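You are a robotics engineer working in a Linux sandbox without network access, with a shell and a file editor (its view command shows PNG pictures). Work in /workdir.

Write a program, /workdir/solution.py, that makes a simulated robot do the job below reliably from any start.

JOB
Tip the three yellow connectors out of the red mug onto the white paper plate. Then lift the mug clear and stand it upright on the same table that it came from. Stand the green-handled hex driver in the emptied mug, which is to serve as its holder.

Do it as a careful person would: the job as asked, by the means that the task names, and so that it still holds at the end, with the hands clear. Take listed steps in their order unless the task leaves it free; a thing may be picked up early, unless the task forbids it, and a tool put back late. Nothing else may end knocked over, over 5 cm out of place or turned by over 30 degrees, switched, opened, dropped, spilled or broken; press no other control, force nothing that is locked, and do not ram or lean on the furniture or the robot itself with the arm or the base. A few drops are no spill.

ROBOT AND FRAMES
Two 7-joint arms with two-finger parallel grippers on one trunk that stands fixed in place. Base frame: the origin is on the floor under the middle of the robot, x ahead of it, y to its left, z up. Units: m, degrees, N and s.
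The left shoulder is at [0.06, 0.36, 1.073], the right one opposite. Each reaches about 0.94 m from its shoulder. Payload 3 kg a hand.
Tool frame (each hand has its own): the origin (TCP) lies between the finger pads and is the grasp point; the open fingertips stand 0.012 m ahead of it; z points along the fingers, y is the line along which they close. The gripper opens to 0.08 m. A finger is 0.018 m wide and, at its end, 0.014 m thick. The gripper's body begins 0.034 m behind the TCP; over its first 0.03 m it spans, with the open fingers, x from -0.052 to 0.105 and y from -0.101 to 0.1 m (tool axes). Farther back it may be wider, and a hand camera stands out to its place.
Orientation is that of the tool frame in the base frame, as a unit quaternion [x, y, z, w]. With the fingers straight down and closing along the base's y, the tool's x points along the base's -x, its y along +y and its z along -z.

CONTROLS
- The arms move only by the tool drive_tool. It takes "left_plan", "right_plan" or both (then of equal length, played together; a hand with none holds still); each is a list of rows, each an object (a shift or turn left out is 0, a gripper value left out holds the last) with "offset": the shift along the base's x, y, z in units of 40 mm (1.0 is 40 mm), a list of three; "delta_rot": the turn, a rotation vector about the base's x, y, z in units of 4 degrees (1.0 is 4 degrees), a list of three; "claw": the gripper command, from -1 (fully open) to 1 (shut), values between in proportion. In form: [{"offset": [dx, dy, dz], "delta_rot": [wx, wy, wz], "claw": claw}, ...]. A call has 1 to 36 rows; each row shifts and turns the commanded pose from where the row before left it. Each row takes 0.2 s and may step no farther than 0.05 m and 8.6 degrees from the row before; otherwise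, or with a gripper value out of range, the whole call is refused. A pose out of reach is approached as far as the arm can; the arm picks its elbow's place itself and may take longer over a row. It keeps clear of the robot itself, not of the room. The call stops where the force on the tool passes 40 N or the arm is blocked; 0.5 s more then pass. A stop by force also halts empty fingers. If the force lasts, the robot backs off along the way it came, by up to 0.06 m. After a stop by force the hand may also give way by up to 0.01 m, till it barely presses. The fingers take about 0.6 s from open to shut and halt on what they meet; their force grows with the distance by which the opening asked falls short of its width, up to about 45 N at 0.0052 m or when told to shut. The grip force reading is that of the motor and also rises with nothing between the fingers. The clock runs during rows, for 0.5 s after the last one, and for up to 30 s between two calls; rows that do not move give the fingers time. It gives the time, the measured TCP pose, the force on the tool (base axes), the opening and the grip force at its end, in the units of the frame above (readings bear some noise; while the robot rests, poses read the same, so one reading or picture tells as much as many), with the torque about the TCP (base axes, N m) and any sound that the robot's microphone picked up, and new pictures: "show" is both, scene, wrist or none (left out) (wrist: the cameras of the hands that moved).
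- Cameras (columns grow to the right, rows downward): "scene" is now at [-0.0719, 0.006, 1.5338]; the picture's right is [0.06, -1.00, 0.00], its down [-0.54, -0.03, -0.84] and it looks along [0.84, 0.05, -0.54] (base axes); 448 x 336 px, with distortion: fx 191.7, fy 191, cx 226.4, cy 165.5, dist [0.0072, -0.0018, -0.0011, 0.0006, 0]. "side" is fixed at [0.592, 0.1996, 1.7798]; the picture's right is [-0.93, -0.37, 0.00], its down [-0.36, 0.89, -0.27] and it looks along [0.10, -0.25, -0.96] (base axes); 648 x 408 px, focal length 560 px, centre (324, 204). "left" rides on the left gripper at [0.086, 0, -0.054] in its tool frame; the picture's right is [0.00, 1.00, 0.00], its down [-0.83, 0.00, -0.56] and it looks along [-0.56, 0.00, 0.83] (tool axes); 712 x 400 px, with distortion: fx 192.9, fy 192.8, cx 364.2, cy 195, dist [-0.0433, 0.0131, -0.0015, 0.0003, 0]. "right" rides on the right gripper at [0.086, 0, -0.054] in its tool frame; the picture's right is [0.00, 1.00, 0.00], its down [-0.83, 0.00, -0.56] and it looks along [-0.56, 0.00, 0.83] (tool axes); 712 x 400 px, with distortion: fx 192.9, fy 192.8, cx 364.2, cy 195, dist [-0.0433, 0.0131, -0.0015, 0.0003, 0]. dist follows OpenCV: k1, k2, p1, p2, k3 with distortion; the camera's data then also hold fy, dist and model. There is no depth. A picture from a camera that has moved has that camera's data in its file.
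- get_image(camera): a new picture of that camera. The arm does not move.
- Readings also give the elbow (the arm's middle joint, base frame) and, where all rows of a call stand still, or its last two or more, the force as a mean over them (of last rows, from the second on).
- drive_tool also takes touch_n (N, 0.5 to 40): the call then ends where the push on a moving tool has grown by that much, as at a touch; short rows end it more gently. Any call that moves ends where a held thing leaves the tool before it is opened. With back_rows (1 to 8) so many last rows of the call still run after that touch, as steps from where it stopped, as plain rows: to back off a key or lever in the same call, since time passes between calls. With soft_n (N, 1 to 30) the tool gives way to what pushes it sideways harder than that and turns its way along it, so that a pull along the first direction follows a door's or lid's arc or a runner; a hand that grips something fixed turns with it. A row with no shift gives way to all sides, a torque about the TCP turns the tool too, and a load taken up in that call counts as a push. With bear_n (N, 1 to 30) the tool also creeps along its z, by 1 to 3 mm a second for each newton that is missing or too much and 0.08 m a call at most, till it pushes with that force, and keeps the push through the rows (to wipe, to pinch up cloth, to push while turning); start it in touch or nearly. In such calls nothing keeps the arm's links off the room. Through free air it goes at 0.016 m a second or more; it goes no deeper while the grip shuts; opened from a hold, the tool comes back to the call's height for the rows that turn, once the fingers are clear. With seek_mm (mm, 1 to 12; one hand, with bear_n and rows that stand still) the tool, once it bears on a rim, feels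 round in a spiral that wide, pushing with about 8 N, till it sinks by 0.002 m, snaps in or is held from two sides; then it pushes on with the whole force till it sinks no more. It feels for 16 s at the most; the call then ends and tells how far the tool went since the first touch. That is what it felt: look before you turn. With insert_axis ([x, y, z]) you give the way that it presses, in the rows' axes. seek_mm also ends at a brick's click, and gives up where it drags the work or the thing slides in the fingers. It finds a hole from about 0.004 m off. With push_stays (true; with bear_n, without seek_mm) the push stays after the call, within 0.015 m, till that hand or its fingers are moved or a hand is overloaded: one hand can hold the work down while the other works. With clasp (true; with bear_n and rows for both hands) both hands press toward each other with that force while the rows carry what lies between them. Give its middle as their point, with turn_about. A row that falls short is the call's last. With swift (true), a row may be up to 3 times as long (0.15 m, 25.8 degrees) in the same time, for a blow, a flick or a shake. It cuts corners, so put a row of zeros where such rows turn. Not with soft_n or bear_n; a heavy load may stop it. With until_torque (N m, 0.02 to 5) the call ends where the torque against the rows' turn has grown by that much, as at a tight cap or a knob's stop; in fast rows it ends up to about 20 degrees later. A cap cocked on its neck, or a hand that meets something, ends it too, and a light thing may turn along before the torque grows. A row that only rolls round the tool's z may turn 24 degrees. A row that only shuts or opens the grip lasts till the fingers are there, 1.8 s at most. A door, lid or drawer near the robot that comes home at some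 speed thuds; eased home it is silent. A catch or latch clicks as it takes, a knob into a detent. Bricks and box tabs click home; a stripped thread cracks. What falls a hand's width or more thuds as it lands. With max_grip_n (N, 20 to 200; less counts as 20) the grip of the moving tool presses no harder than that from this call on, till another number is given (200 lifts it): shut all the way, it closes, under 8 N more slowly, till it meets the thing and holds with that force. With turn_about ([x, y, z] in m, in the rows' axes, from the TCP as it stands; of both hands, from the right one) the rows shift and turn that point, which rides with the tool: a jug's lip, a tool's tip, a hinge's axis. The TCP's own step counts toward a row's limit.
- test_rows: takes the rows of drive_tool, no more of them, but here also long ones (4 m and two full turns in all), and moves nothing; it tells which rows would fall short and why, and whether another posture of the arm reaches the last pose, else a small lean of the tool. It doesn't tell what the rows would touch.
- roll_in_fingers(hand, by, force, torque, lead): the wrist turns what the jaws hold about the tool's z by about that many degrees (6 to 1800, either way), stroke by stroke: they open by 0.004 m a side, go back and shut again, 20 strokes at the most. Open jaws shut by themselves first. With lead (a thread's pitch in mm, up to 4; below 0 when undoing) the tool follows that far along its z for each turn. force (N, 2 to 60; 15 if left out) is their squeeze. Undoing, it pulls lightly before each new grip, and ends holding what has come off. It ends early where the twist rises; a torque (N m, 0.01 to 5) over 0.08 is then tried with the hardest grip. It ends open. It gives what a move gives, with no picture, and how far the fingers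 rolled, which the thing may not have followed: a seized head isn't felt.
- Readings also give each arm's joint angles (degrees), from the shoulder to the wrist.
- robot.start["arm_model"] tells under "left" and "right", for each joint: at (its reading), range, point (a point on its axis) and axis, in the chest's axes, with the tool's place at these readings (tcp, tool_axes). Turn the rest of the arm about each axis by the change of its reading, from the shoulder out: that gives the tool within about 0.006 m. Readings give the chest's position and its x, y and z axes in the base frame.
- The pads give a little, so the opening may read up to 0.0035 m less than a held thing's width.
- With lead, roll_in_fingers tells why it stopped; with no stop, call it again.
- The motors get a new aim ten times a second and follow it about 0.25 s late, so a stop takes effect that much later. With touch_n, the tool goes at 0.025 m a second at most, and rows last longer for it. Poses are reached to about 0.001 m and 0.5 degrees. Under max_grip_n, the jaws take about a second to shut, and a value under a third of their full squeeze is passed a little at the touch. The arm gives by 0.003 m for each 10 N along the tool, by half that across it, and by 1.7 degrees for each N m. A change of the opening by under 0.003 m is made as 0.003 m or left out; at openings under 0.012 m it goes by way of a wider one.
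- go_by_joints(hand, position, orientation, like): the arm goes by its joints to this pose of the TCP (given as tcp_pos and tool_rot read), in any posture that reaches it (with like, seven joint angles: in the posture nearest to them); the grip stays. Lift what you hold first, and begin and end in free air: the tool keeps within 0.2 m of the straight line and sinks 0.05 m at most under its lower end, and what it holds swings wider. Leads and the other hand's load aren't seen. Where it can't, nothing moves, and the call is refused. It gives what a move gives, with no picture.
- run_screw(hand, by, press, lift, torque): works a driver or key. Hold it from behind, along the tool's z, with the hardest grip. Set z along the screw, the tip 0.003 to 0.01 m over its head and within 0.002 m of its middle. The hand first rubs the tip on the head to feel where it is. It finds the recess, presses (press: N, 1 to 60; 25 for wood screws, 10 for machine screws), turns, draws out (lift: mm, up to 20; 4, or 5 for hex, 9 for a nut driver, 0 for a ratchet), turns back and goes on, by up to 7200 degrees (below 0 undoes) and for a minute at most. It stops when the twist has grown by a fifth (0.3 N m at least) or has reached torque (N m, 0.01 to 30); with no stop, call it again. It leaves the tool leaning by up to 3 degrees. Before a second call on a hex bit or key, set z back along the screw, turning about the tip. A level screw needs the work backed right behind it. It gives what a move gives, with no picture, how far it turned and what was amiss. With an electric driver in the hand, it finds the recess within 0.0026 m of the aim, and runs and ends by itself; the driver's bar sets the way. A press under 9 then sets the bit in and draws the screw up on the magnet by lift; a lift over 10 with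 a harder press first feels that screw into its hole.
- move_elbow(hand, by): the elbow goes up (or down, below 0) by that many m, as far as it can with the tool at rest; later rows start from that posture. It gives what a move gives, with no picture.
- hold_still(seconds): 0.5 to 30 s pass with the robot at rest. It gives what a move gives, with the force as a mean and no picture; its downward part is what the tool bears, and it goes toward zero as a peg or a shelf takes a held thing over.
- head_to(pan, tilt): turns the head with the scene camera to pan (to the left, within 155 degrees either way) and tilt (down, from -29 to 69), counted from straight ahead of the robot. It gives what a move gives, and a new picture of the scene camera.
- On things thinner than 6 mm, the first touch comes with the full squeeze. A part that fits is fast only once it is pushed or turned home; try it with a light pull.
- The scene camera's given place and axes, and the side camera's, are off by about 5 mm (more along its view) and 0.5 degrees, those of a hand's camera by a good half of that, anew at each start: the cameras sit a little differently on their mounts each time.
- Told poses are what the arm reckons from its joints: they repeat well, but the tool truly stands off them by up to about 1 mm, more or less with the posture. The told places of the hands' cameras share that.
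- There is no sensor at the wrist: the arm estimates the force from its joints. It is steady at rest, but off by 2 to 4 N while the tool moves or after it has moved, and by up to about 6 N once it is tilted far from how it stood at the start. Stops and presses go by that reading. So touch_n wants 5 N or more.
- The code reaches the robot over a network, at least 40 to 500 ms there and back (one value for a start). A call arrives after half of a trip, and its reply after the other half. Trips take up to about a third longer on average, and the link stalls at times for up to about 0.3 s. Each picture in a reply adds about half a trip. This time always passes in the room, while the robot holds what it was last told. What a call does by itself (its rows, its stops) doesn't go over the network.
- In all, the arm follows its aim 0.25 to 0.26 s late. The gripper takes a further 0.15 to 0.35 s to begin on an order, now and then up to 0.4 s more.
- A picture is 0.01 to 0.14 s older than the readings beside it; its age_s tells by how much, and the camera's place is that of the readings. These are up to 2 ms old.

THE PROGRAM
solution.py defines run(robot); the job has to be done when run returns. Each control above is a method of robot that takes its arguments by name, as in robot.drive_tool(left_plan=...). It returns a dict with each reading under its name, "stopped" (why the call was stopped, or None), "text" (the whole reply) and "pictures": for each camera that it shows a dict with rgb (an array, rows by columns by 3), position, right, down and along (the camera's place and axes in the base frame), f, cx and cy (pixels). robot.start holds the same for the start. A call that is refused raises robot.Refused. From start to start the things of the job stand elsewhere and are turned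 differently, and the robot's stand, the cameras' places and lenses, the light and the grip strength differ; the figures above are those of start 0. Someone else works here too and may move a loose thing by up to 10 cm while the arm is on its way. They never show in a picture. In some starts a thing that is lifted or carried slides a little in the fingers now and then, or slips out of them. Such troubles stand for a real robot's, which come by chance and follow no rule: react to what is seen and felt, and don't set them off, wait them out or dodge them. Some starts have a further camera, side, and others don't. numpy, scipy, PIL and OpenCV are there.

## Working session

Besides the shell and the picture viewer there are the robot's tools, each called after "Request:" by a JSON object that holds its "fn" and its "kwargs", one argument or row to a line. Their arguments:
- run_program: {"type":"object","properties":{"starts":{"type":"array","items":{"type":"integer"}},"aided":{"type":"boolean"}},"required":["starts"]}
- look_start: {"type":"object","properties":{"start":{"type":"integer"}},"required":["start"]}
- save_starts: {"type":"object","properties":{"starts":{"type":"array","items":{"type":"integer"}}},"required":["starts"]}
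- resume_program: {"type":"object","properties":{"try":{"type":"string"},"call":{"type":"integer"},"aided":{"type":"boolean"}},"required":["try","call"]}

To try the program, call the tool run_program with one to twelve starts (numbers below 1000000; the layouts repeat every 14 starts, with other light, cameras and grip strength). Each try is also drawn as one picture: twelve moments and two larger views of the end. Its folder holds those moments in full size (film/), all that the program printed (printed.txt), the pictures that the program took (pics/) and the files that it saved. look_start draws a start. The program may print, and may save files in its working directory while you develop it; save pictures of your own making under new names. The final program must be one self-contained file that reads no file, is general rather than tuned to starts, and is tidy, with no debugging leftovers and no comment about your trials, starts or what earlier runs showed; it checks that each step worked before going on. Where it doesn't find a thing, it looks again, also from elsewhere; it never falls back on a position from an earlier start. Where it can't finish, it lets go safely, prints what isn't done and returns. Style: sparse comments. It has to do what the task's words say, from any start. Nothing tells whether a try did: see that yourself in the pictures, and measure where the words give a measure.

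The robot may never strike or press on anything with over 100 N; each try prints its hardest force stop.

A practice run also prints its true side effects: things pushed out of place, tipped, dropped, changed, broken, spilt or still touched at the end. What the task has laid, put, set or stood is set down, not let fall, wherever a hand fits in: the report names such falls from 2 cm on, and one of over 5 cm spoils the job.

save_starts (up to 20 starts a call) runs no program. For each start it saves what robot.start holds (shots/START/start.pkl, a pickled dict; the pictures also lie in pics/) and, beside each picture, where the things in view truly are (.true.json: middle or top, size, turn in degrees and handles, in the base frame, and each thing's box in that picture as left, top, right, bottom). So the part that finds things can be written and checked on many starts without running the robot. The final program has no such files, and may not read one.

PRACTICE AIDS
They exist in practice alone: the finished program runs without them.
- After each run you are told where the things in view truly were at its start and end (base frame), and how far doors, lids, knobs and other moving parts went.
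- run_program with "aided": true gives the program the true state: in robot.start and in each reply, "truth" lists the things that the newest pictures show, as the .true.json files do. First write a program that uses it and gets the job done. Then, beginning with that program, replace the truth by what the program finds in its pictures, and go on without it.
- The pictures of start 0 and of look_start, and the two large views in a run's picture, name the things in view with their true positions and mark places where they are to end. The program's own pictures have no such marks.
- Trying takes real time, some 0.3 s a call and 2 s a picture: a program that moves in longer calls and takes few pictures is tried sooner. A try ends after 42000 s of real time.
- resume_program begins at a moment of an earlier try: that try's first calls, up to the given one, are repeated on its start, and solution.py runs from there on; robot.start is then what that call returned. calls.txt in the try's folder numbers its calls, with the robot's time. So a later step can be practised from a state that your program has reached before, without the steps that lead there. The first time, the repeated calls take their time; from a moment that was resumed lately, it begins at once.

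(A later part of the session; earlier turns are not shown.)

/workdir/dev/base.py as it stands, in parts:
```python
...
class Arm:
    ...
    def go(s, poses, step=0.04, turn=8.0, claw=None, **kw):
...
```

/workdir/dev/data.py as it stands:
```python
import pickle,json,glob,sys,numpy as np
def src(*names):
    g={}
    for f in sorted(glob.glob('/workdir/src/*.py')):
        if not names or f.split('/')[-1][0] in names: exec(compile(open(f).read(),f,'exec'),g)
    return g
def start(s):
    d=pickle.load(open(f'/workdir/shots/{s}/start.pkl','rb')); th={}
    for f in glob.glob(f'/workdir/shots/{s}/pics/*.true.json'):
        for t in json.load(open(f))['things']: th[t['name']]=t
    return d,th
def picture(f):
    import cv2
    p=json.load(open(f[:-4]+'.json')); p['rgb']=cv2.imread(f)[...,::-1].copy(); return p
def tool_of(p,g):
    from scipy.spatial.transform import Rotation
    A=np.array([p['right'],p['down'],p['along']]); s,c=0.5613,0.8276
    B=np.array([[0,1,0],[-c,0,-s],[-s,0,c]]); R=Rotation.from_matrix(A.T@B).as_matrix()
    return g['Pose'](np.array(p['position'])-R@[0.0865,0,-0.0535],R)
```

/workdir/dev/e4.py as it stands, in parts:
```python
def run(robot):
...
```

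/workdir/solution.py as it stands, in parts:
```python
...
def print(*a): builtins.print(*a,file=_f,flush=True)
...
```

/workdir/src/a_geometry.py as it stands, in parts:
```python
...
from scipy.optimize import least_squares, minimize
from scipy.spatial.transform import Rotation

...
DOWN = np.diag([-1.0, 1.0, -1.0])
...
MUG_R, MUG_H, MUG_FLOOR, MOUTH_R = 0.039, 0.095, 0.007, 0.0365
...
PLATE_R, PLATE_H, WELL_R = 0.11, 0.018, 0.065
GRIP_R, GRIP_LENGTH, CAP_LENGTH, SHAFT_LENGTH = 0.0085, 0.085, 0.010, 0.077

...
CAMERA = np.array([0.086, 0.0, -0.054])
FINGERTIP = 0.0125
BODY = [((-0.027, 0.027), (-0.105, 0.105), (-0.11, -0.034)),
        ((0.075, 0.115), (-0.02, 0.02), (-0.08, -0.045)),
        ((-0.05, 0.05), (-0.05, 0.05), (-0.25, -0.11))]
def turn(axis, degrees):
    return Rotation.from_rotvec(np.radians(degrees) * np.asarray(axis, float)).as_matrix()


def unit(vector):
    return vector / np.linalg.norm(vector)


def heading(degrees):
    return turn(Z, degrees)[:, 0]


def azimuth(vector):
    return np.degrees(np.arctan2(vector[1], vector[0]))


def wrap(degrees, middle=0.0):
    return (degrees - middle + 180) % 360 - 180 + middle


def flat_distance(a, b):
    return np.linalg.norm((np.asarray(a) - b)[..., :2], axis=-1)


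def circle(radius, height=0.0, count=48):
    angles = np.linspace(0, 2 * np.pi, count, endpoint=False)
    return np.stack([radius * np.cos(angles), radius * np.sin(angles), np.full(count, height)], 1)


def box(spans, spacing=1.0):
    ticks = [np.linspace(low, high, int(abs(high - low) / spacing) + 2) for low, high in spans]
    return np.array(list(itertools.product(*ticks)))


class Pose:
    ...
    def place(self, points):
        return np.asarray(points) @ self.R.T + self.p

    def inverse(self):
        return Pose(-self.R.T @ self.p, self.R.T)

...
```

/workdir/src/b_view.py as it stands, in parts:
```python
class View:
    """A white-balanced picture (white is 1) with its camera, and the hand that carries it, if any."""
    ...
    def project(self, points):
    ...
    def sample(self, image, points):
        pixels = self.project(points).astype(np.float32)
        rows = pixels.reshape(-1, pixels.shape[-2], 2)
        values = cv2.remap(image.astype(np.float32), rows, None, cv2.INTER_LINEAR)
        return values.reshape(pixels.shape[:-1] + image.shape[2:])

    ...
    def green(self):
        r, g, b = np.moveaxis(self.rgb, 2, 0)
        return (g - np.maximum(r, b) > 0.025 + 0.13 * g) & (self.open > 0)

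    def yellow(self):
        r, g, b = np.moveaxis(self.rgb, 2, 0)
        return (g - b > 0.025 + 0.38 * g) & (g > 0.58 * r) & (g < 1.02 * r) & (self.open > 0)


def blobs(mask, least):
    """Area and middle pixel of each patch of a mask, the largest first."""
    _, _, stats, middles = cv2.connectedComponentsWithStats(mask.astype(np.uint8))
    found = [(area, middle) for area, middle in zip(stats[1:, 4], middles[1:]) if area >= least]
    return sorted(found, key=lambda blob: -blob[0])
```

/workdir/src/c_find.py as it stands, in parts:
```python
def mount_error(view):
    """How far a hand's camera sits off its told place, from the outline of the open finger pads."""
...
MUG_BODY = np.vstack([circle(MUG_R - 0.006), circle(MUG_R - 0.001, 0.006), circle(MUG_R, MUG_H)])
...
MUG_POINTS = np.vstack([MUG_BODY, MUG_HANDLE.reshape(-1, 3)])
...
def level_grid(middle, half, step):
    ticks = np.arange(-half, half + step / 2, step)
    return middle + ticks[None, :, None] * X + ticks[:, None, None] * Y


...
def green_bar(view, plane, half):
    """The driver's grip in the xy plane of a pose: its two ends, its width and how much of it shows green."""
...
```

View /workdir/view/l.png

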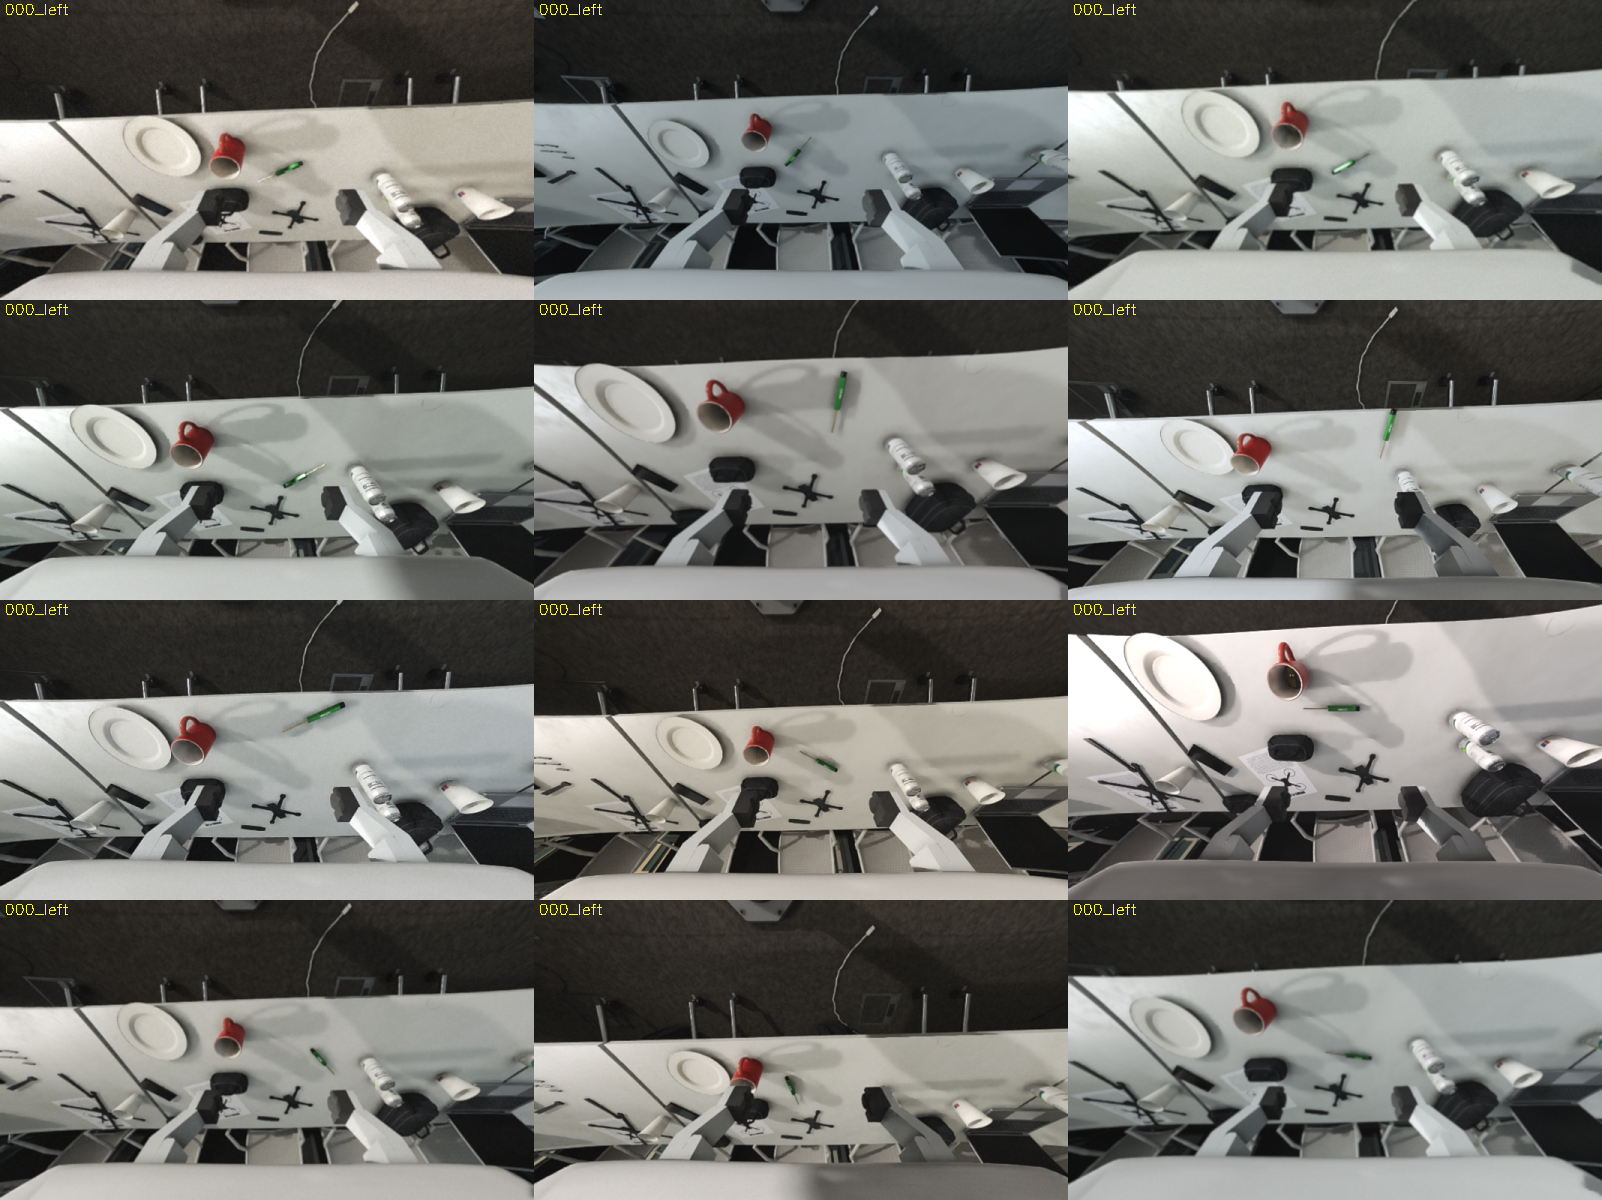

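```bash
cd /workdir; python3 -c "import scipy,cv2,numpy,sys;print(scipy.__version__,cv2.__version__,numpy.__version__,sys.version)"
cat > src/d_arm.py <<'E'


class Setback(Exception):
    """A step has not worked, so things have to be looked at anew."""


class Chain:
    """An arm's joints, for telling beforehand how easily it takes a pose."""

    def __init__(self, start, hand):
        model = start["arm_model"][hand]
        chest = Pose(start["chest position"], np.array(start["chest axes"]).T)
        self.zero, self.limits = np.array(model["at"]), np.array(model["range"])
        self.points, self.axes = chest.place(model["point"]), np.array(model["axis"]) @ chest.R.T
        self.tool = chest @ Pose(model["tcp"], np.array(model["tool_axes"]).T)

    def forward(self, angles):
        link, points, axes = Pose(np.zeros(3)), [], []
        turns = Rotation.from_rotvec(self.axes * (angles - self.zero)[:, None], degrees=True).as_matrix()
        for point, axis, rotation in zip(self.points, self.axes, turns):
            points.append(link.place(point))
            axes.append(link.R @ axis)
            link = link @ Pose(point - rotation @ point, rotation)
        return link @ self.tool, np.array(points), np.array(axes)

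    def solve(self, pose):
        """Joint angles with the elbow up, and the degrees to spare before a limit (below 0: out of reach)."""
        angles, free = self.zero * [1, 1, 0, 1, 1, 1, 1], [0, 1, 3, 4, 5]
        for _ in range(20):
            tool, points, axes = self.forward(angles)
            error = np.append(pose.p - tool.p, 0.3 * (pose.R[:, 2] - tool.R[:, 2]))
            if np.linalg.norm(error) < 0.001:
                break
            slopes = np.hstack([np.cross(axes, tool.p - points), 0.3 * np.cross(axes, tool.R[:, 2])])[free]
            step = np.degrees(np.linalg.solve(slopes @ slopes.T + 2e-4 * np.eye(5), slopes @ error))
            angles[free] += step * min(1, 25 / np.abs(step).max())
            angles[3] = max(angles[3], STRAIGHT_ELBOW)
        roll = azimuth(tool.R.T @ pose.R[:, 0]) * np.sign(axes[6] @ tool.R[:, 2])
        angles[6] = wrap(angles[6] + roll, self.limits[6].mean())
        spare = min((angles - self.limits[:, 0]).min(), (self.limits[:, 1] - angles).min(), angles[3] - STRAIGHT_ELBOW)
        return angles, spare if np.linalg.norm(error) < 0.001 else -1.0

    def spare(self, poses):
        return min(self.solve(pose)[1] for pose in poses)


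def subdivide(start, poses, step, swing):
    path = []
    for last, pose in zip([start] + poses, poses):
        rotation = turn_between(last, pose)
        count = int(max(np.linalg.norm(pose.p - last.p) / step, np.linalg.norm(rotation) / swing) + 0.999) or 1
        path += [Pose(last.p + share * (pose.p - last.p), turn(rotation, share) @ last.R)
                 for share in np.arange(1, count + 1) / count]
    return path


class Arm:
    def __init__(self, robot, hand):
        self.robot, self.hand = robot, hand
        self.side = 1 if hand == "left" else -1
        self.chain = Chain(robot.start, hand)
        self.load, self.held = None, None
        self.read(robot.start)
        self.mount = mount_error(View(robot.start["pictures"][hand], self.pose, self.opening))

    def read(self, reply):
        self.pose = Pose(reply[f"{self.hand}_tcp_pos"], Rotation.from_quat(reply[f"{self.hand}_tool_rot"]).as_matrix())
        self.opening = reply[f"{self.hand}_gripper_width"]
        self.angles = np.array(reply[f"{self.hand}_joint angles"])

    def look(self):
        return View(self.robot.get_image(camera=self.hand)["pictures"][self.hand], self.pose, self.opening, self.mount)

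    def plan(self, path, **more):
        return {f"{self.hand}_plan": [
            {"offset": ((pose.p - last.p) / 0.04).tolist(), "delta_rot": (turn_between(last, pose) / 4).tolist(), **more}
            for last, pose in zip([self.pose] + path, path)]}

    def can_follow(self, poses):
        try:
            return "would fall short" not in self.robot.test_rows(**self.plan(poses))["text"]
        except self.robot.Refused:
            return False

    def move(self, poses, step=0.04, swing=8.0, touch=None):
        """Go through the poses; with touch (N), stop at a touch and tell whether there was one."""
        options = {"touch_n": touch} if touch else {}
        while poses:
            path = subdivide(self.pose, poses, step, swing)
            path, poses = path[:36], path[36:]
            reply = self.robot.drive_tool(**self.plan(path), **options)
            self.read(reply)
            stop = reply["stopped"] or ""
            if self.load is not None and (self.opening < 0.005 or "left the tool" in stop):
                self.load = self.held = None
                raise Setback("it slipped out of the fingers")
            if stop and touch:
                return True
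            if stop or np.linalg.norm(self.pose.p - path[-1].p) > 0.008:
                raise Setback(f"the {self.hand} arm fell short: {stop}")
        return False

    def grip(self, opening):
        claw = 1 - 2 * opening / OPEN
        self.read(self.robot.drive_tool(**{f"{self.hand}_plan": [{"claw": claw}]}))

    def raised(self, pose, level):
        """The pose, lifted if need be till the hand and its load are above a level."""
        points = HAND if self.load is None else np.vstack([HAND, self.held.place(self.load)])
        return pose + max(level - pose.place(points)[:, 2].min(), 0) * Z

    def route(self, goal, level):
        """Up to a level, across while the wrist turns the way that its joints allow, and down."""
        first, last = self.raised(self.pose, level), self.raised(goal, level)
        change = self.chain.solve(last)[0] - self.angles
        count = int(np.abs(change).max() / 35) + 1
        between = [Pose(first.p + share * (last.p - first.p), self.chain.forward(self.angles + share * change)[0].R)
                   for share in np.arange(1, count) / count]
        return [first] + [self.raised(pose, level) for pose in between] + [last, goal]
E
python3 - <<'E'
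import re
s=open('/workdir/src/a_geometry.py').read()
s=s.replace('''FINGERTIP = 0.0125
''','''OPEN, AJAR, FINGERTIP = 0.08, 0.04, 0.0125
STRAIGHT_ELBOW = 30.0
''')
s=s.replace('''def flat_distance''','''def turn_between(first, second):
    return Rotation.from_matrix(second.R @ first.R.T).as_rotvec(degrees=True)


def flat_distance''')
s+='''

FINGERS = box([(-0.009, 0.009), (-AJAR / 2 - 0.014, AJAR / 2 + 0.014), (-0.03, FINGERTIP)], 0.02)
HAND = np.vstack([FINGERS] + [box(spans, 0.025) for spans in BODY])
'''
open('/workdir/src/a_geometry.py','w').write(s)
E
cd dev; cat > t2.py <<'E'
from data import *
import time
globals().update(src('a','b','c','d'))
d,th=start(0); C={h:Chain(d,h) for h in('left','right')}
print(len(HAND))
t0=time.time()
for az in (-30,-45,-60,-75,-90,-105,-120):
  for lam in (10,26):
    D=Pose([0.66,0.02,0.75],turn(Z,az+180)@turn(Y,90-lam))@Pose([-0.1195,0,0])
    o=''
    for flip,b in ((0,0),(0,10),(0,-20),(180,24),(180,40)):
        T=D@Pose([-0.012,0,0.005],turn(Y,-b)@turn(Z,flip)@DOWN)
        q,s=C['left'].solve(T); o+=f' | {flip},{b} {s:.0f} q4 {q[3]:.0f} q5 {q[4]:.0f} q6 {q[5]:.0f} q7 {q[6]:.0f}'
    print(az,lam,o)
print(time.time()-t0)
E
python3 t2.py; grep -h "in \|lean" ../runs/006_start13/log.txt | head; grep -h "lift\|carry\|tilt\|pour\|back\|down" ../runs/006_start{3,17,15}/log.txt ../runs/005_start{0,7,8}/printed.txt | cut -c1-130
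```

```text
1.16.1 4.12.0 2.3.5 3.13.15 (main, Aug  5 2026, 12:25:43) [GCC 15.3.0]
519
-30 10  | 0,0 -32 q4 108 q5 -1 q6 -65 q7 -180 | 0,10 -21 q4 114 q5 -1 q6 -54 q7 -180 | 0,-20 -50 q4 92 q5 -1 q6 -83 q7 -180 | 180,24 -2 q4 117 q5 -1 q6 -35 q7 0 | 180,40 21 q4 116 q5 -3 q6 -12 q7 2
-30 26  | 0,0 -9 q4 107 q5 -1 q6 -42 q7 -180 | 0,10 4 q4 109 q5 -1 q6 -29 q7 -179 | 0,-20 -31 q4 96 q5 -1 q6 -64 q7 -180 | 180,24 25 q4 107 q5 -4 q6 -8 q7 3 | 180,40 49 q4 100 q5 1 q6 16 q7 -1
-45 10  | 0,0 8 q4 113 q5 156 q6 50 q7 12 | 0,10 12 q4 109 q5 152 q6 36 q7 17 | 0,-20 4 q4 116 q5 160 q6 79 q7 8 | 180,24 26 q4 103 q5 138 q6 17 q7 -147 | 180,40 39 q4 104 q5 85 q6 6 q7 -93
-45 26  | 0,0 17 q4 98 q5 147 q6 25 q7 24 | 0,10 34 q4 93 q5 130 q6 13 q7 42 | 0,-20 6 q4 106 q5 158 q6 53 q7 12 | 180,24 39 q4 98 q5 76 q6 6 q7 -83 | 180,40 52 q4 99 q5 18 q6 19 q7 -30
-60 10  | 0,0 30 q4 112 q5 134 q6 56 q7 23 | 0,10 35 q4 109 q5 129 q6 43 q7 29 | 0,-20 23 q4 112 q5 141 q6 81 q7 15 | 180,24 51 q4 106 q5 113 q6 28 q7 -135 | 180,40 51 q4 106 q5 78 q6 18 q7 -100
-60 26  | 0,0 41 q4 100 q5 123 q6 34 q7 37 | 0,10 55 q4 98 q5 109 q6 24 q7 52 | 0,-20 26 q4 105 q5 138 q6 58 q7 21 | 180,24 50 q4 99 q5 74 q6 17 q7 -95 | 180,40 57 q4 98 q5 29 q6 24 q7 -53
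-75 10  | 0,0 49 q4 107 q5 115 q6 63 q7 31 | 0,10 55 q4 107 q5 109 q6 52 q7 37 | 0,-20 41 q4 105 q5 123 q6 85 q7 23 | 180,24 64 q4 105 q5 95 q6 39 q7 -130 | 180,40 63 q4 105 q5 70 q6 30 q7 -106
-75 26  | 0,0 59 q4 101 q5 105 q6 44 q7 43 | 0,10 60 q4 100 q5 93 q6 36 q7 55 | 0,-20 45 q4 102 q5 119 q6 65 q7 29 | 180,24 60 q4 99 q5 68 q6 29 q7 -102 | 180,40 60 q4 97 q5 33 q6 31 q7 -71
-90 10  | 0,0 55 q4 100 q5 98 q6 72 q7 37 | 0,10 59 q4 101 q5 92 q6 63 q7 42 | 0,-20 47 q4 96 q5 107 q6 91 q7 31 | 180,24 62 q4 101 q5 80 q6 51 q7 -128 | 180,40 63 q4 101 q5 61 q6 42 q7 -111
-90 26  | 0,0 57 q4 98 q5 89 q6 55 q7 46 | 0,10 59 q4 97 q5 79 q6 48 q7 55 | 0,-20 51 q4 96 q5 102 q6 74 q7 35 | 180,24 60 q4 97 q5 61 q6 40 q7 -109 | 180,40 60 q4 96 q5 35 q6 38 q7 -86
-105 10  | 0,0 50 q4 89 q5 83 q6 83 q7 42 | 0,10 53 q4 91 q5 77 q6 74 q7 45 | 0,-20 40 q4 83 q5 94 q6 99 q7 38 | 180,24 58 q4 94 q5 67 q6 64 q7 -128 | 180,40 61 q4 95 q5 52 q6 53 q7 -117
-105 26  | 0,0 54 q4 91 q5 76 q6 67 q7 48 | 0,10 56 q4 93 q5 68 q6 60 q7 53 | 0,-20 47 q4 88 q5 88 q6 84 q7 40 | 180,24 59 q4 94 q5 54 q6 51 q7 -115 | 180,40 60 q4 94 q5 33 q6 46 q7 -99
-120 10  | 0,0 41 q4 74 q5 72 q6 95 q7 46 | 0,10 46 q4 78 q5 66 q6 87 q7 47 | 0,-20 30 q4 66 q5 85 q6 110 q7 47 | 180,24 52 q4 83 q5 57 q6 77 q7 -130 | 180,40 57 q4 88 q5 45 q6 65 q7 -123
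-120 26  | 0,0 49 q4 82 q5 64 q6 80 q7 48 | 0,10 53 q4 85 q5 57 q6 72 q7 51 | 0,-20 40 q4 75 q5 76 q6 95 q7 44 | 180,24 57 q4 89 q5 46 q6 62 q7 -122 | 180,40 60 q4 92 q5 31 q6 53 q7 -110
0.06902098655700684
35s down w=0.0137 [ 8  1 51] [0.643, 0.02, 0.788] 179.0 0 stopped in row 8 (right hand): the force on the tool changed by as much as was asked; the   ERR 0.010
tip in hand [-0.137 -0.001  0.005]
55s in w=0.0163 [-51  -1   4] [0.664, 0.014, 0.894] 110.0 85   
58s in w=0.0163 [-52   0   4] [0.663, 0.013, 0.834] 110.0 85   
60s lean w=0.0163 [-51   0   4] [0.669, 0.001, 0.833] 108.0 76   
14s lift w=0.0139 [ 7  0 52] [0.643, 0.069, 0.816] 180.0 1   
17s carry w=0.0139 [ 5  0 52] [0.627, 0.015, 0.852] 135.0 37   
20s carry w=0.0139 [ 5  1 52] [0.662, -0.082, 0.852] 89.0 72   
23s tilt w=0.0139 [ 5  0 52] [0.664, -0.114, 0.84] -87.0 105   
26s pour w=0.0139 [ 6  0 52] [0.663, -0.136, 0.846] -90.0 122   
29s back w=0.0139 [ 6  0 51] [0.647, -0.034, 0.853] 110.0 56   
32s back w=0.0139 [ 5  0 52] [0.634, 0.056, 0.826] 169.0 10   
33s back w=0.0139 [ 4  0 52] [0.642, 0.07, 0.804] 180.0 4   
35s down w=0.0139 [ 4  0 52] [0.642, 0.069, 0.791] 180.0 4 stopped in row 5 (right hand): the force on the tool changed by as much
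55s lift w=0.0000 [-45   1  79] [0.813, 0.389, 0.748] 129.0 0   ERR 0.015
56s carry w=0.0000 [-43   2 157] [0.813, 0.389, 0.748] 129.0 0   
60s carry w=0.0000 [148 -52 188] [0.813, 0.389, 0.748] 129.0 0   
63s carry w=0.0000 [-146 -133  183] [0.813, 0.389, 0.748] 129.0 0   
64s carry w=0.0000 [-220  -56  157] [0.813, 0.389, 0.748] 129.0 0   
66s carry w=0.0000 [-289  -96   -4] [0.813, 0.389, 0.748] 129.0 0   ERR 0.148
14s lift w=0.0139 [ 7  0 51] [0.642, 0.07, 0.818] 180.0 1   
16s carry w=0.0139 [ 6  1 51] [0.628, 0.013, 0.852] 134.0 35   
20s carry w=0.0139 [ 4  1 52] [0.662, -0.082, 0.851] 89.0 73   
22s tilt w=0.0139 [ 5  1 53] [0.664, -0.113, 0.839] -90.0 105   
25s pour w=0.0139 [ 7  0 53] [0.664, -0.136, 0.845] -90.0 120   
28s back w=0.0139 [10  0 56] [0.648, -0.037, 0.85] 110.0 51   
31s back w=0.0139 [11 -1 55] [0.639, 0.056, 0.827] 169.0 6   
32s back w=0.0139 [10  0 55] [0.647, 0.069, 0.807] 179.0 2   
34s down w=0.0139 [10  0 56] [0.648, 0.07, 0.788] 179.0 2 stopped in row 8 (right hand): the force on the tool changed by as much 
53s lift w=0.0000 [-46   0  78] [0.813, 0.389, 0.748] 129.0 0   ERR 0.016
54s carry w=0.0000 [-44   0 136] [0.813, 0.389, 0.748] 129.0 0   
57s carry w=0.0000 [144 -58 168] [0.813, 0.389, 0.748] 129.0 0   
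60s carry w=0.0000 [-144 -132  162] [0.813, 0.389, 0.748] 129.0 0   
62s carry w=0.0000 [-215  -57  136] [0.813, 0.389, 0.748] 129.0 0   
63s carry w=0.0000 [-258  -71   63] [0.813, 0.389, 0.748] 129.0 0   ERR 0.169
16s lift w=0.0138 [ 7  0 51] [0.641, -0.03, 0.817] 179.0 0   
19s carry w=0.0000 [-62   0  71] [0.607, -0.065, 0.787] 167.0 0 stopped in row 7 (right hand): the held thing left the tool; the c
22s tilt w=0.0000 [-157   32  117] [0.607, -0.065, 0.787] 167.0 0   
25s tilt w=0.0000 [-114  128  254] [0.607, -0.065, 0.787] 167.0 0   
29s pour w=0.0000 [-46 127 306] [0.607, -0.065, 0.787] 167.0 0   
32s back w=0.0000 [-153   45  117] [0.607, -0.065, 0.787] 167.0 0   
35s back w=0.0000 [-44  19  55] [0.607, -0.065, 0.787] 167.0 0   
37s back w=0.0000 [-41  30  35] [0.603, -0.056, 0.79] 168.0 11   ERR 0.014
38s down w=0.0000 [-41  33  35] [0.603, -0.055, 0.791] 167.0 13 stopped in row 2 (right hand): the force on the tool changed by as
58s lift w=0.0163 [-51  -1   6] [0.762, 0.096, 0.797] 143.0 0   
62s carry w=0.0163 [-50   0  10] [0.679, 0.025, 0.929] -148.0 4   
65s carry w=0.0163 [-50   0  10] [0.652, -0.009, 0.973] -56.0 5   
68s carry w=0.0163 [-50   0  10] [0.662, 0.028, 0.968] 34.0 26   
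72s carry w=0.0163 [-52   0  16] [0.619, -0.024, 0.953] 110.0 62   
74s carry w=0.0163 [-52   0  16] [0.63, -0.084, 0.954] -69.0 94   ERR 0.003
{'name': 'hex driver', 'centre': [0.631, -0.082, 0.824], 'size': [0.172, 0.017, 0.017], 'yaw': 106.0, 'tilt': 62, 'foot_top_z': [0
14s lift w=0.0136 [ 7  1 51] [0.691, 0.069, 0.817] 180.0 0   
17s carry w=0.0136 [ 7  0 51] [0.678, 0.036, 0.853] 135.0 35   
20s carry w=0.0136 [ 8  0 51] [0.712, -0.041, 0.852] 90.0 71   
22s tilt w=0.0136 [ 7  0 51] [0.712, -0.071, 0.839] -89.0 104   
26s pour w=0.0136 [12  0 51] [0.712, -0.093, 0.841] -89.0 118   
26s pour w=0.0136 [12  0 51] [0.712, -0.095, 0.841] -89.0 119   
30s back w=0.0136 [11  0 51] [0.697, -0.004, 0.854] 110.0 54   
33s back w=0.0136 [ 7  0 51] [0.683, 0.062, 0.827] 170.0 12   
34s back w=0.0136 [ 7  0 51] [0.691, 0.07, 0.807] 180.0 4   
36s down w=0.0136 [ 9  0 51] [0.694, 0.07, 0.79] 180.0 1 stopped in row 8 (right hand): the force on the tool changed by as much a
50s lift w=0.0161 [-50   0   6] [0.811, 0.21, 0.798] -59.0 0   
53s carry w=0.0161 [-50   0   5] [0.769, 0.186, 0.967] 8.0 0   
56s carry w=0.0161 [-50   1   6] [0.709, 0.17, 0.969] 94.0 26   
59s carry w=0.0161 [-50   0   5] [0.715, 0.063, 0.953] 110.0 85   
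{'name': 'hex driver', 'centre': [0.718, 0.056, 0.82], 'size': [0.172, 0.017, 0.017], 'yaw': 112.0, 'tilt': 57, 'foot_top_z': [0.7
17s lift w=0.0139 [ 8  0 52] [0.643, 0.02, 0.818] -180.0 0   
20s carry w=0.0139 [ 9  0 52] [0.638, -0.042, 0.852] 135.0 35   
23s carry w=0.0139 [ 9  1 52] [0.679, -0.145, 0.85] 90.0 70   
26s tilt w=0.0139 [13  2 56] [0.678, -0.175, 0.83] -89.0 99   
29s pour w=0.0139 [14  1 56] [0.68, -0.192, 0.837] -89.0 116   
30s pour w=0.0139 [13  1 56] [0.68, -0.194, 0.839] -89.0 117   
34s back w=0.0139 [16  0 55] [0.662, -0.099, 0.851] 110.0 48   
37s back w=0.0139 [15  0 54] [0.643, 0.005, 0.831] 170.0 2   
38s back w=0.0139 [14  0 54] [0.648, 0.02, 0.811] -180.0 6   
41s down w=0.0139 [15  0 53] [0.649, 0.02, 0.789] 180.0 6 stopped in row 8 (right hand): the force on the tool changed by as much 
57s lift w=0.0164 [-50   1   6] [0.754, 0.214, 0.799] -124.0 0   
61s carry w=0.0164 [-51   1   6] [0.744, 0.129, 0.947] -55.0 0   
64s carry w=0.0164 [-51  -1   6] [0.72, 0.128, 0.972] 33.0 14   
68s carry w=0.0164 [-50   0   6] [0.669, 0.086, 0.962] 110.0 45   
70s carry w=0.0164 [-50   1   7] [0.681, 0.014, 0.955] 114.0 85   
{'name': 'hex driver', 'centre': [0.685, 0.008, 0.82], 'size': [0.172, 0.017, 0.017], 'yaw': 111.0, 'tilt': 57, 'foot_top_z': [0.7
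16s lift w=0.0139 [ 8  0 51] [0.642, 0.019, 0.818] 180.0 0   
19s carry w=0.0139 [ 8  0 51] [0.634, -0.076, 0.853] 135.0 35   
22s carry w=0.0139 [ 7  0 55] [0.674, -0.213, 0.848] 89.0 69   
24s tilt w=0.0139 [ 9  1 55] [0.673, -0.241, 0.835] -87.0 102   
27s pour w=0.0139 [ 9  0 55] [0.674, -0.263, 0.842] -90.0 119   
31s back w=0.0139 [13  0 54] [0.657, -0.152, 0.851] 110.0 49   
34s back w=0.0139 [ 7  0 56] [0.638, -0.003, 0.824] 170.0 10   
35s back w=0.0139 [ 7  0 56] [0.645, 0.019, 0.804] 180.0 2   
37s down w=0.0139 [ 8  0 56] [0.646, 0.02, 0.788] 180.0 0 stopped in row 7 (right hand): the force on the tool changed by as much 
52s lift w=0.0000 [-48   0  56] [0.751, 0.116, 0.748] -92.0 0 stopped in row 3 (left hand): the held thing left the tool; the comm
53s carry w=0.0000 [-49  -1  82] [0.751, 0.116, 0.748] -92.0 0 stopped in row 1 (left hand): the held thing left the tool; the com
```

```bash
cd /workdir; python3 - <<'E'
s=open('src/b_view.py').read()
s=s.replace('''

def blobs(''','''
    def bare(self):
        """Where the picture shows a pale, even surface, as the table's is."""
        smooth = cv2.GaussianBlur(self.grey, (0, 0), 0.8)
        slope = np.hypot(cv2.Sobel(smooth, -1, 1, 0), cv2.Sobel(smooth, -1, 0, 1)) / 8
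        busy = (slope > 0.04 * smooth) | (smooth < 0.35) | (np.ptp(self.rgb, axis=2) > 0.3 * smooth)
        busy = cv2.morphologyEx(busy.astype(np.uint8), cv2.MORPH_CLOSE, np.ones((13, 13)))
        return (busy == 0) & (self.open > 0)


def blobs(''')
open('src/b_view.py','w').write(s)
s=open('src/a_geometry.py').read()
s=s.replace("from scipy.spatial.transform","from scipy.spatial import cKDTree\nfrom scipy.spatial.transform")
open('src/a_geometry.py','w').write(s)
E
cat >> src/c_find.py <<'E'


class Clutter:
    """What may stand on the table round a place: all that no view shows in front of bare table."""

    def __init__(self, views, near, known):
        grid = level_grid(near, 0.32, 0.008)
        masks = [view.bare() for view in views]

        def clear(height):
            return np.any([view.sample(mask, grid + height * Z) > 0.5 for view, mask in zip(views, masks)], axis=0)

        bare = clear(0.0)
        _, labels = cv2.connectedComponents(cv2.erode(bare.astype(np.uint8), np.ones((3, 3))))
        top = np.zeros(bare.shape, np.uint8)
        if labels.any():
            widest = labels == np.bincount(labels[labels > 0]).argmax()
            cv2.fillConvexPoly(top, cv2.convexHull(cv2.findNonZero(widest.astype(np.uint8))), 1)
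        self.not_bare = cKDTree(np.vstack([grid[~bare | (top == 0)], known * [1, 1, 0] + near[2] * Z]))
        standing, points = ~bare & (top > 0), [known]
        for height in np.arange(0.008, TALLEST, 0.008):
            standing &= ~clear(height)
            if height > 0.03:
                points.append(grid[standing] + height * Z)
        self.things = cKDTree(np.vstack(points))

    def room(self, points):
        return self.things.query(points, distance_upper_bound=0.06)[0].min(initial=0.06)

    def margin(self, points):
        """How much bare table there is round these places on it."""
        return self.not_bare.query(points)[0].min()
E
sed -i 's/^PLATE_R, PLATE_H, WELL_R = .*/&\nTALLEST = 0.15/' src/a_geometry.py
cd dev; cat > t3.py <<'E'
from data import *
import time
globals().update(src('a','b','c'))
ims=[]
for s in map(int,sys.argv[1:]):
    d,th=start(s); V=[]
    for h in('left','right'):
        T=Pose(d[h+'_tcp_pos'],Rotation.from_quat(d[h+'_tool_rot']).as_matrix())
        e=mount_error(View(d['pictures'][h],T)); V.append(View(d['pictures'][h],T,0.08,e))
    near=np.array(th['hex driver']['centre']); near[2]=0.74
    t0=time.time(); c=Clutter(V,near,np.array([[0,0,0.]])); print(time.time()-t0)
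    P=c.things.data[1:]; H=np.zeros((81,81))
    ij=np.round((P[:,:2]-near[:2])/0.008+40).astype(int)
    np.maximum.at(H,(80-ij[:,0],80-ij[:,1]),P[:,2]-0.74)
    im=cv2.applyColorMap((H/0.15*255).astype(np.uint8),cv2.COLORMAP_JET); im=cv2.resize(im,(400,400),interpolation=0)
    a=d['pictures']['left']['rgb'][...,::-1].copy(); a[V[0].bare()]=a[V[0].bare()]*0.5+[0,100,0]
    ims.append(np.hstack([a[::-1,::-1],im]))
cv2.imwrite('../view/c.png',cv2.resize(np.vstack(ims),None,fx=0.8,fy=0.8))
E
python3 t3.py 3 8 12 23
```

```text
0.07097005844116211
0.06747961044311523
0.06802082061767578
0.06736564636230469
```

View /workdir/view/c.png

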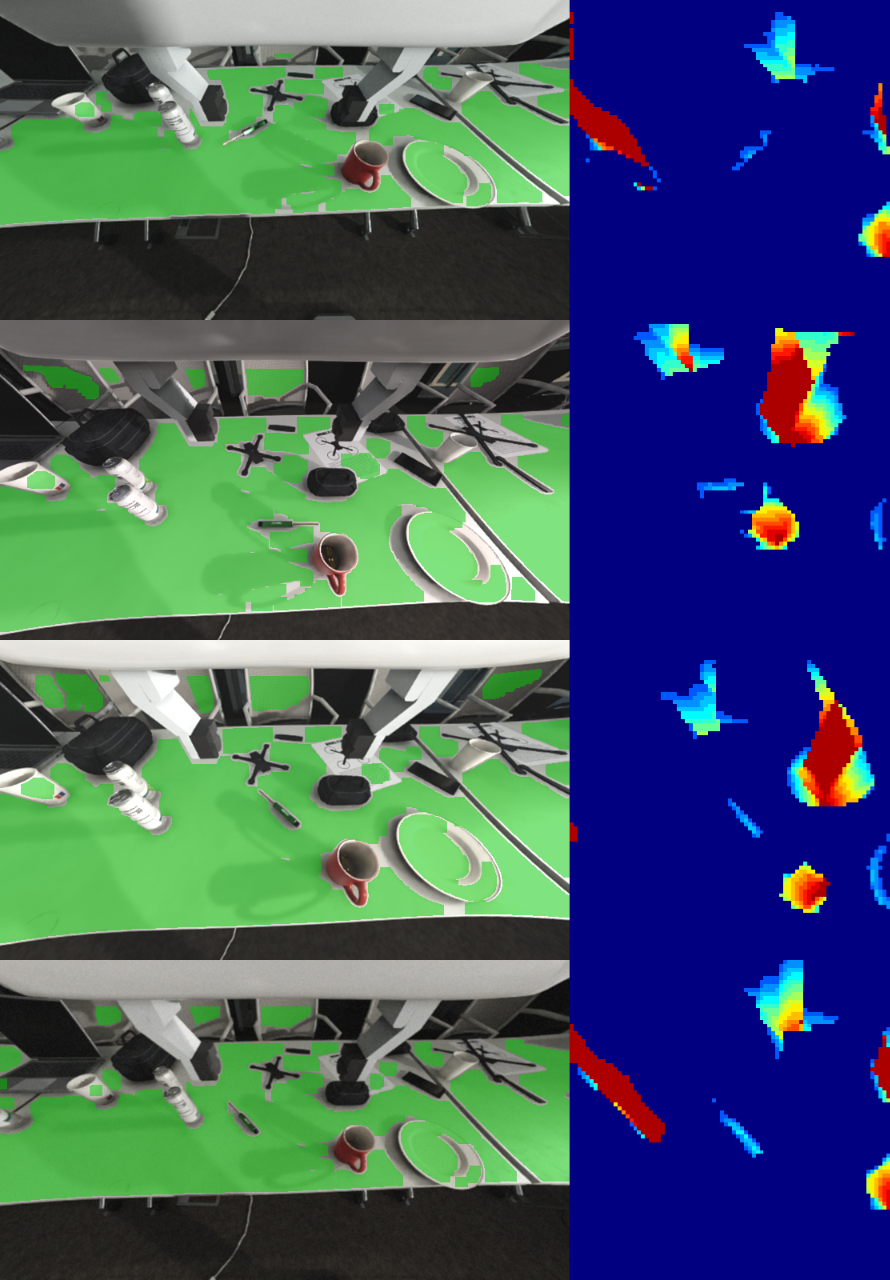

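```bash
cd /workdir; python3 - <<'E'
s=open('src/c_find.py').read()
s=s[:s.index('\n\nclass Clutter')]
s+='''

def measure_held_driver(view, tool, guess):
    """The driver's pose in the tool frame, as another camera sees it in the plane of the pads."""
    plane = tool @ Pose(guess.p, turn(X, 90))
    bar = green_bar(view, plane, 0.08)
    if bar is None or abs(bar[2] - GRIP_LENGTH) > 0.014 or bar[3] > 0.032:
        return None
    along = tool.R.T @ bar[1]
    along *= np.sign(along @ guess.R[:, 0])
    return pinched(Pose(tool.inverse().place(bar[0]), np.stack([along, guess.R[:, 1], guess.R[:, 2]], 1)))


def pinched(driver):
    """A driver's pose in the tool frame once the shut pads have drawn it into their plane."""
    along, across = unit(driver.R[:, 0] * [1, 0, 1]), Y * np.sign(driver.R[1, 1])
    return Pose(driver.p * [1, 0, 1], np.stack([along, across, np.cross(along, across)], 1))


def driver_stands_in(views, mug):
    """Whether all views show green at one place well above the mug's mouth."""
    space = np.vstack([level_grid(mug.p + (MUG_H + height) * Z, 0.08, 0.002) for height in (0.025, 0.032, 0.039)])
    return np.all([view.sample(view.green(), space) > 0.5 for view in views], axis=0).sum() > 20


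def yellow_in_mug(view, mug):
    mouth = np.zeros(view.grey.shape, np.uint8)
    cv2.fillConvexPoly(mouth, view.project(mug.place(circle(MOUTH_R - 0.002, MUG_H))).round().astype(np.int32), 1)
    return bool(blobs(view.yellow() & (mouth > 0), 0.002 * mouth.sum() + 4))


def find_connectors(view, plate):
    """The places of the yellow patches on and round the plate, and how many connectors each is worth."""
    grid = level_grid(plate + 0.01 * Z, 0.24, 0.001)
    patches = cv2.morphologyEx((view.sample(view.yellow(), grid) > 0.5).astype(np.uint8), cv2.MORPH_CLOSE, np.ones((3, 3)))
    return [(grid[round(row), round(column)], max(round(area / CONNECTOR_AREA), 1))
            for area, (column, row) in blobs(patches, 0.25 * CONNECTOR_AREA) if area < 5 * CONNECTOR_AREA]


class Clutter:
    """What may stand on the table round a thing: all that the views do not show in front of bare table."""

    def __init__(self, views, table, thing, known):
        grid = level_grid(np.append(thing.mean(0)[:2], table), 0.32, 0.008)
        masks = [view.bare() for view in views]

        def clear(height):
            votes = np.sum([view.sample(mask, grid + height * Z) > 0.5 for view, mask in zip(views, masks)], axis=0)
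            return votes > (len(views) > 3)

        bare = clear(0.0) | (cKDTree(thing[:, :2]).query(grid[..., :2])[0] < 0.03)
        _, labels = cv2.connectedComponents(cv2.erode(clear(0.0).astype(np.uint8), np.ones((3, 3))))
        top = np.zeros(bare.shape, np.uint8)
        if labels.any():
            widest = labels == np.bincount(labels[labels > 0]).argmax()
            cv2.fillConvexPoly(top, cv2.convexHull(cv2.findNonZero(widest.astype(np.uint8))), 1)
        self.covered = cKDTree(np.vstack([grid[~bare | (top == 0)], known])[:, :2])
        standing, points = ~bare & (top > 0), [known]
        for height in np.arange(0.008, TALLEST, 0.008):
            standing &= ~clear(height)
            if height > 0.03:
                points.append(grid[standing] + height * Z)
        self.things = cKDTree(np.vstack(points))

    def room(self, points):
        return self.things.query(points, distance_upper_bound=0.06)[0].min(initial=0.06)

    def margin(self, points):
        """How much bare table there is round these points, seen from above."""
        return self.covered.query(np.reshape(points, (-1, 3))[:, :2])[0].min()
'''
open('src/c_find.py','w').write(s)
s=open('src/a_geometry.py').read()
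s=s.replace("TALLEST = 0.15\n","CONNECTORS, CONNECTOR_AREA = 3, 270  # mm^2 from above\nTALLEST = 0.15\n\n# Driver frame: origin in the middle of its green grip, x toward the tip.\n")
s=s.replace("GRIP_R, GRIP_LENGTH, CAP_LENGTH, SHAFT_LENGTH = 0.0085, 0.085, 0.010, 0.077","GRIP_R, GRIP_LENGTH, BUTT, TIP = 0.0085, 0.085, -0.0525, 0.1195")
s+='''DRIVER_POINTS = np.linspace(BUTT, TIP, 18)[:, None] * X
'''
open('src/a_geometry.py','w').write(s)
E
cat > src/e_poses.py <<'E'


def watching(target, yaw, slope, distance):
    """The tool pose whose camera sees the target along yaw, slope degrees below level, clear of the fingers."""
    rotation = turn(Z, yaw) @ turn(Y, min(slope - 66, 0)) @ DOWN
    return Pose(target - distance * turn(Z, yaw) @ turn(Y, slope) @ X - rotation @ CAMERA, rotation)


def handle_grip(slope):
    """The tool in the mug's frame, pinching the top of the handle with the camera above."""
    return Pose((-0.065, 0, 0.071), turn(Y, slope - 90) @ DOWN @ turn(Z, 180))


def pouring(plate, yaw, tilt):
    """The mug with its lip low over the plate's well, short of the middle by about the connectors' run."""
    rotation = turn(Z, yaw) @ turn(Y, tilt)
    return Pose(plate - 0.045 * heading(yaw) + CARRY_HEIGHT * Z - rotation @ [MUG_R, 0, MUG_H], rotation)


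def carrying(mug, plate, yaw, upright):
    """The mug's way from its place to the brink of pouring: low, and upright for that share of it."""
    middle = MUG_H / 2 * Z
    start, end = mug.place(middle), pouring(plate, yaw, BRINK).place(middle)
    way = []
    for share in np.linspace(0, 1, 9):
        tilt = BRINK * max(share - upright, 0) / (1 - upright)
        rotation = turn(Z, yaw + (1 - share) * wrap(azimuth(mug.R[:, 0]) - yaw)) @ turn(Y, tilt)
        pose = Pose(start + min(share / 0.8, 1) * (end - start) - rotation @ middle, rotation)
        way.append(pose + (plate[2] + CARRY_HEIGHT - pose.place(MUG_BODY)[:, 2].min()) * Z)
    return way


def driver_grips():
    """Tool poses in the lying driver's frame, each with a cost that grows as it departs from the plain one."""
    grips = []
    for flip, lean, along, roll, skew in itertools.product(
            (0, 180), (8, -4, -14, -24, 20, 32), (-0.012, -0.026, 0.01, 0.03), (0, -7, 7), (0, -10, 10, -20, 20)):
        rotation = turn(Z, skew) @ turn(X, roll) @ turn(Y, -lean) @ turn(Z, flip) @ DOWN
        lift = 0.001 - GRIP_R - (FINGERS @ rotation.T)[:, 2].min()
        grip = Pose(along * X + lift * rotation[:, 2] / rotation[2, 2], rotation)
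        if grip.place(HAND[len(FINGERS):])[:, 2].min() > 0.004:
            cost = flip / 90 + abs(lean - 8) / 20 + abs(along + 0.012) / 0.015 + abs(roll) / 4 + abs(skew) / 10
            grips.append((cost, grip))
    return grips


def inserting(mug, yaw):
    """The driver's way into the mug, tip first, leaning ever more toward yaw as it will when let go."""
    way = []
    for back, height, lean in ((0, MUG_H + 0.05, 12), (0, MUG_H + 0.015, 12), (0.012, 0.05, 17),
                               (0.023, MUG_FLOOR + 0.012, 26), (0.023, MUG_FLOOR, 26)):
        rotation = turn(Z, yaw + 180) @ turn(Y, 90 - lean)
        way.append(Pose(mug.p - back * heading(yaw) + height * Z - TIP * rotation[:, 0], rotation))
    return way


def solid_mug(mug):
    return mug.place(np.vstack([circle(MUG_R, height, 32) for height in np.linspace(0, MUG_H, 12)] + [MUG_POINTS]))
E
sed -i 's/^TALLEST = 0.15/TALLEST, CARRY_HEIGHT, BRINK = 0.15, 0.03, 96/' src/a_geometry.py
cd dev; cat > t4.py <<'E'
from data import *
import time
globals().update(src('a','b','c','d','e'))
d,th=start(0); C=Chain(d,'right')
print(len(driver_grips()))
mug=Pose([0.661,0.02,0.74])
for px in (0.62,0.68,0.75,0.8,0.85):
  for py in (-0.15,-0.25,-0.4):
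    pl=np.array([px,py,0.74]); o=''
    for sl in (35,45):
      for yaw in (-75,-90,-105,-120):
        H=handle_grip(sl)
        a=[C.spare([m@H for m in carrying(mug,pl,yaw,u)]) for u in (0.4,0.2,0)]
        b=C.spare([pouring(pl,yaw,t)@H for t in (110,125)])
        o+=' | '+' '.join('%2.0f'%x for x in a+[b])
    print(px,py,o)
E
python3 t4.py
```

```text
600
0.62 -0.15  | 51 51 51 60 | 51 51 51 58 | 51 51 51 51 | 51 51 51 44 | 58 58 58 56 | 58 58 58 58 | 56 56 56 52 | 57 57 57 41
0.62 -0.25  | 51 51 51 60 | 51 51 51 56 | 51 51 51 50 | 51 51 51 44 | 53 55 57 55 | 55 55 55 57 | 52 52 52 51 | 51 51 51 44
0.62 -0.4  | 42 45 49 55 | 48 50 51 60 | 51 51 51 54 | 50 50 50 49 | 43 47 51 49 | 49 51 54 56 | 53 53 53 56 | 50 50 50 49
0.68 -0.15  | 51 51 51 52 | 51 51 51 59 | 51 51 51 63 | 44 51 51 49 | 58 58 58 48 | 58 58 58 55 | 56 58 58 60 | 49 54 55 44
0.68 -0.25  | 51 51 51 52 | 51 51 51 58 | 51 51 51 62 | 51 51 51 55 | 58 58 57 47 | 58 58 58 54 | 58 58 58 60 | 58 58 58 55
0.68 -0.4  | 51 51 51 46 | 51 51 51 53 | 51 51 51 60 | 51 51 51 60 | 50 52 55 39 | 56 56 57 48 | 58 58 58 56 | 58 58 58 59
0.75 -0.15  | 48 47 46 38 | 43 43 43 48 | 34 38 40 54 | 20 31 35 54 | 46 44 42 34 | 43 42 41 44 | 37 40 39 51 | 27 34 37 47
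0.75 -0.25  | 51 51 51 36 | 51 51 51 48 | 48 49 49 55 | 40 45 46 59 | 51 50 48 30 | 53 51 49 44 | 49 49 48 51 | 44 46 46 56
0.75 -0.4  | 51 51 51 17 | 51 51 51 42 | 51 51 51 50 | 51 51 51 57 | 46 46 46 -1 | 53 51 50 37 | 55 53 51 46 | 51 51 50 53
0.8 -0.15  | 26 24 22  8 | 20 20 18 38 | -1  6 12 47 | -1 -1  4 51 | 22 19 16 -1 | 20 18 15 35 |  3 12 14 44 | -1  6 13 49
0.8 -0.25  | 36 35 32 -1 | 36 35 33 36 | 28 29 29 47 | 12 22 25 53 | 31 29 25 -1 | 34 33 29 32 | 29 29 28 44 | 20 26 28 50
0.8 -0.4  | 31 31 31 -1 | 40 37 35 20 | 38 37 36 42 | 31 32 32 50 | 23 23 22 -1 | 35 32 29 10 | 36 35 32 38 | 32 32 31 46
0.85 -0.15  | -1 -1 -1 -1 | -1 -1 -1  8 | -1 -1 -1 31 | -1 -1 -1 38 | -1 -1 -1 -1 | -1 -1 -1 -1 | -1 -1 -1 31 | -1 -1 -1 39
0.85 -0.25  | -1 -1 -1 -1 | -1 -1 -1  2 | -1 -1 -1 34 | -1 -1 -1 43 | -1 -1 -1 -1 | -1 -1 -1 -1 | -1 -1 -1 33 | -1 -1 -1 42
0.85 -0.4  | -1 -1 -1 -1 |  3 -1 -1 -1 | -1 -1 -1 22 | -1 -1 -1 40 | -1 -1 -1 -1 | -1 -1 -1 -1 | -1 -1 -1 16 | -1 -1 -1 38
```

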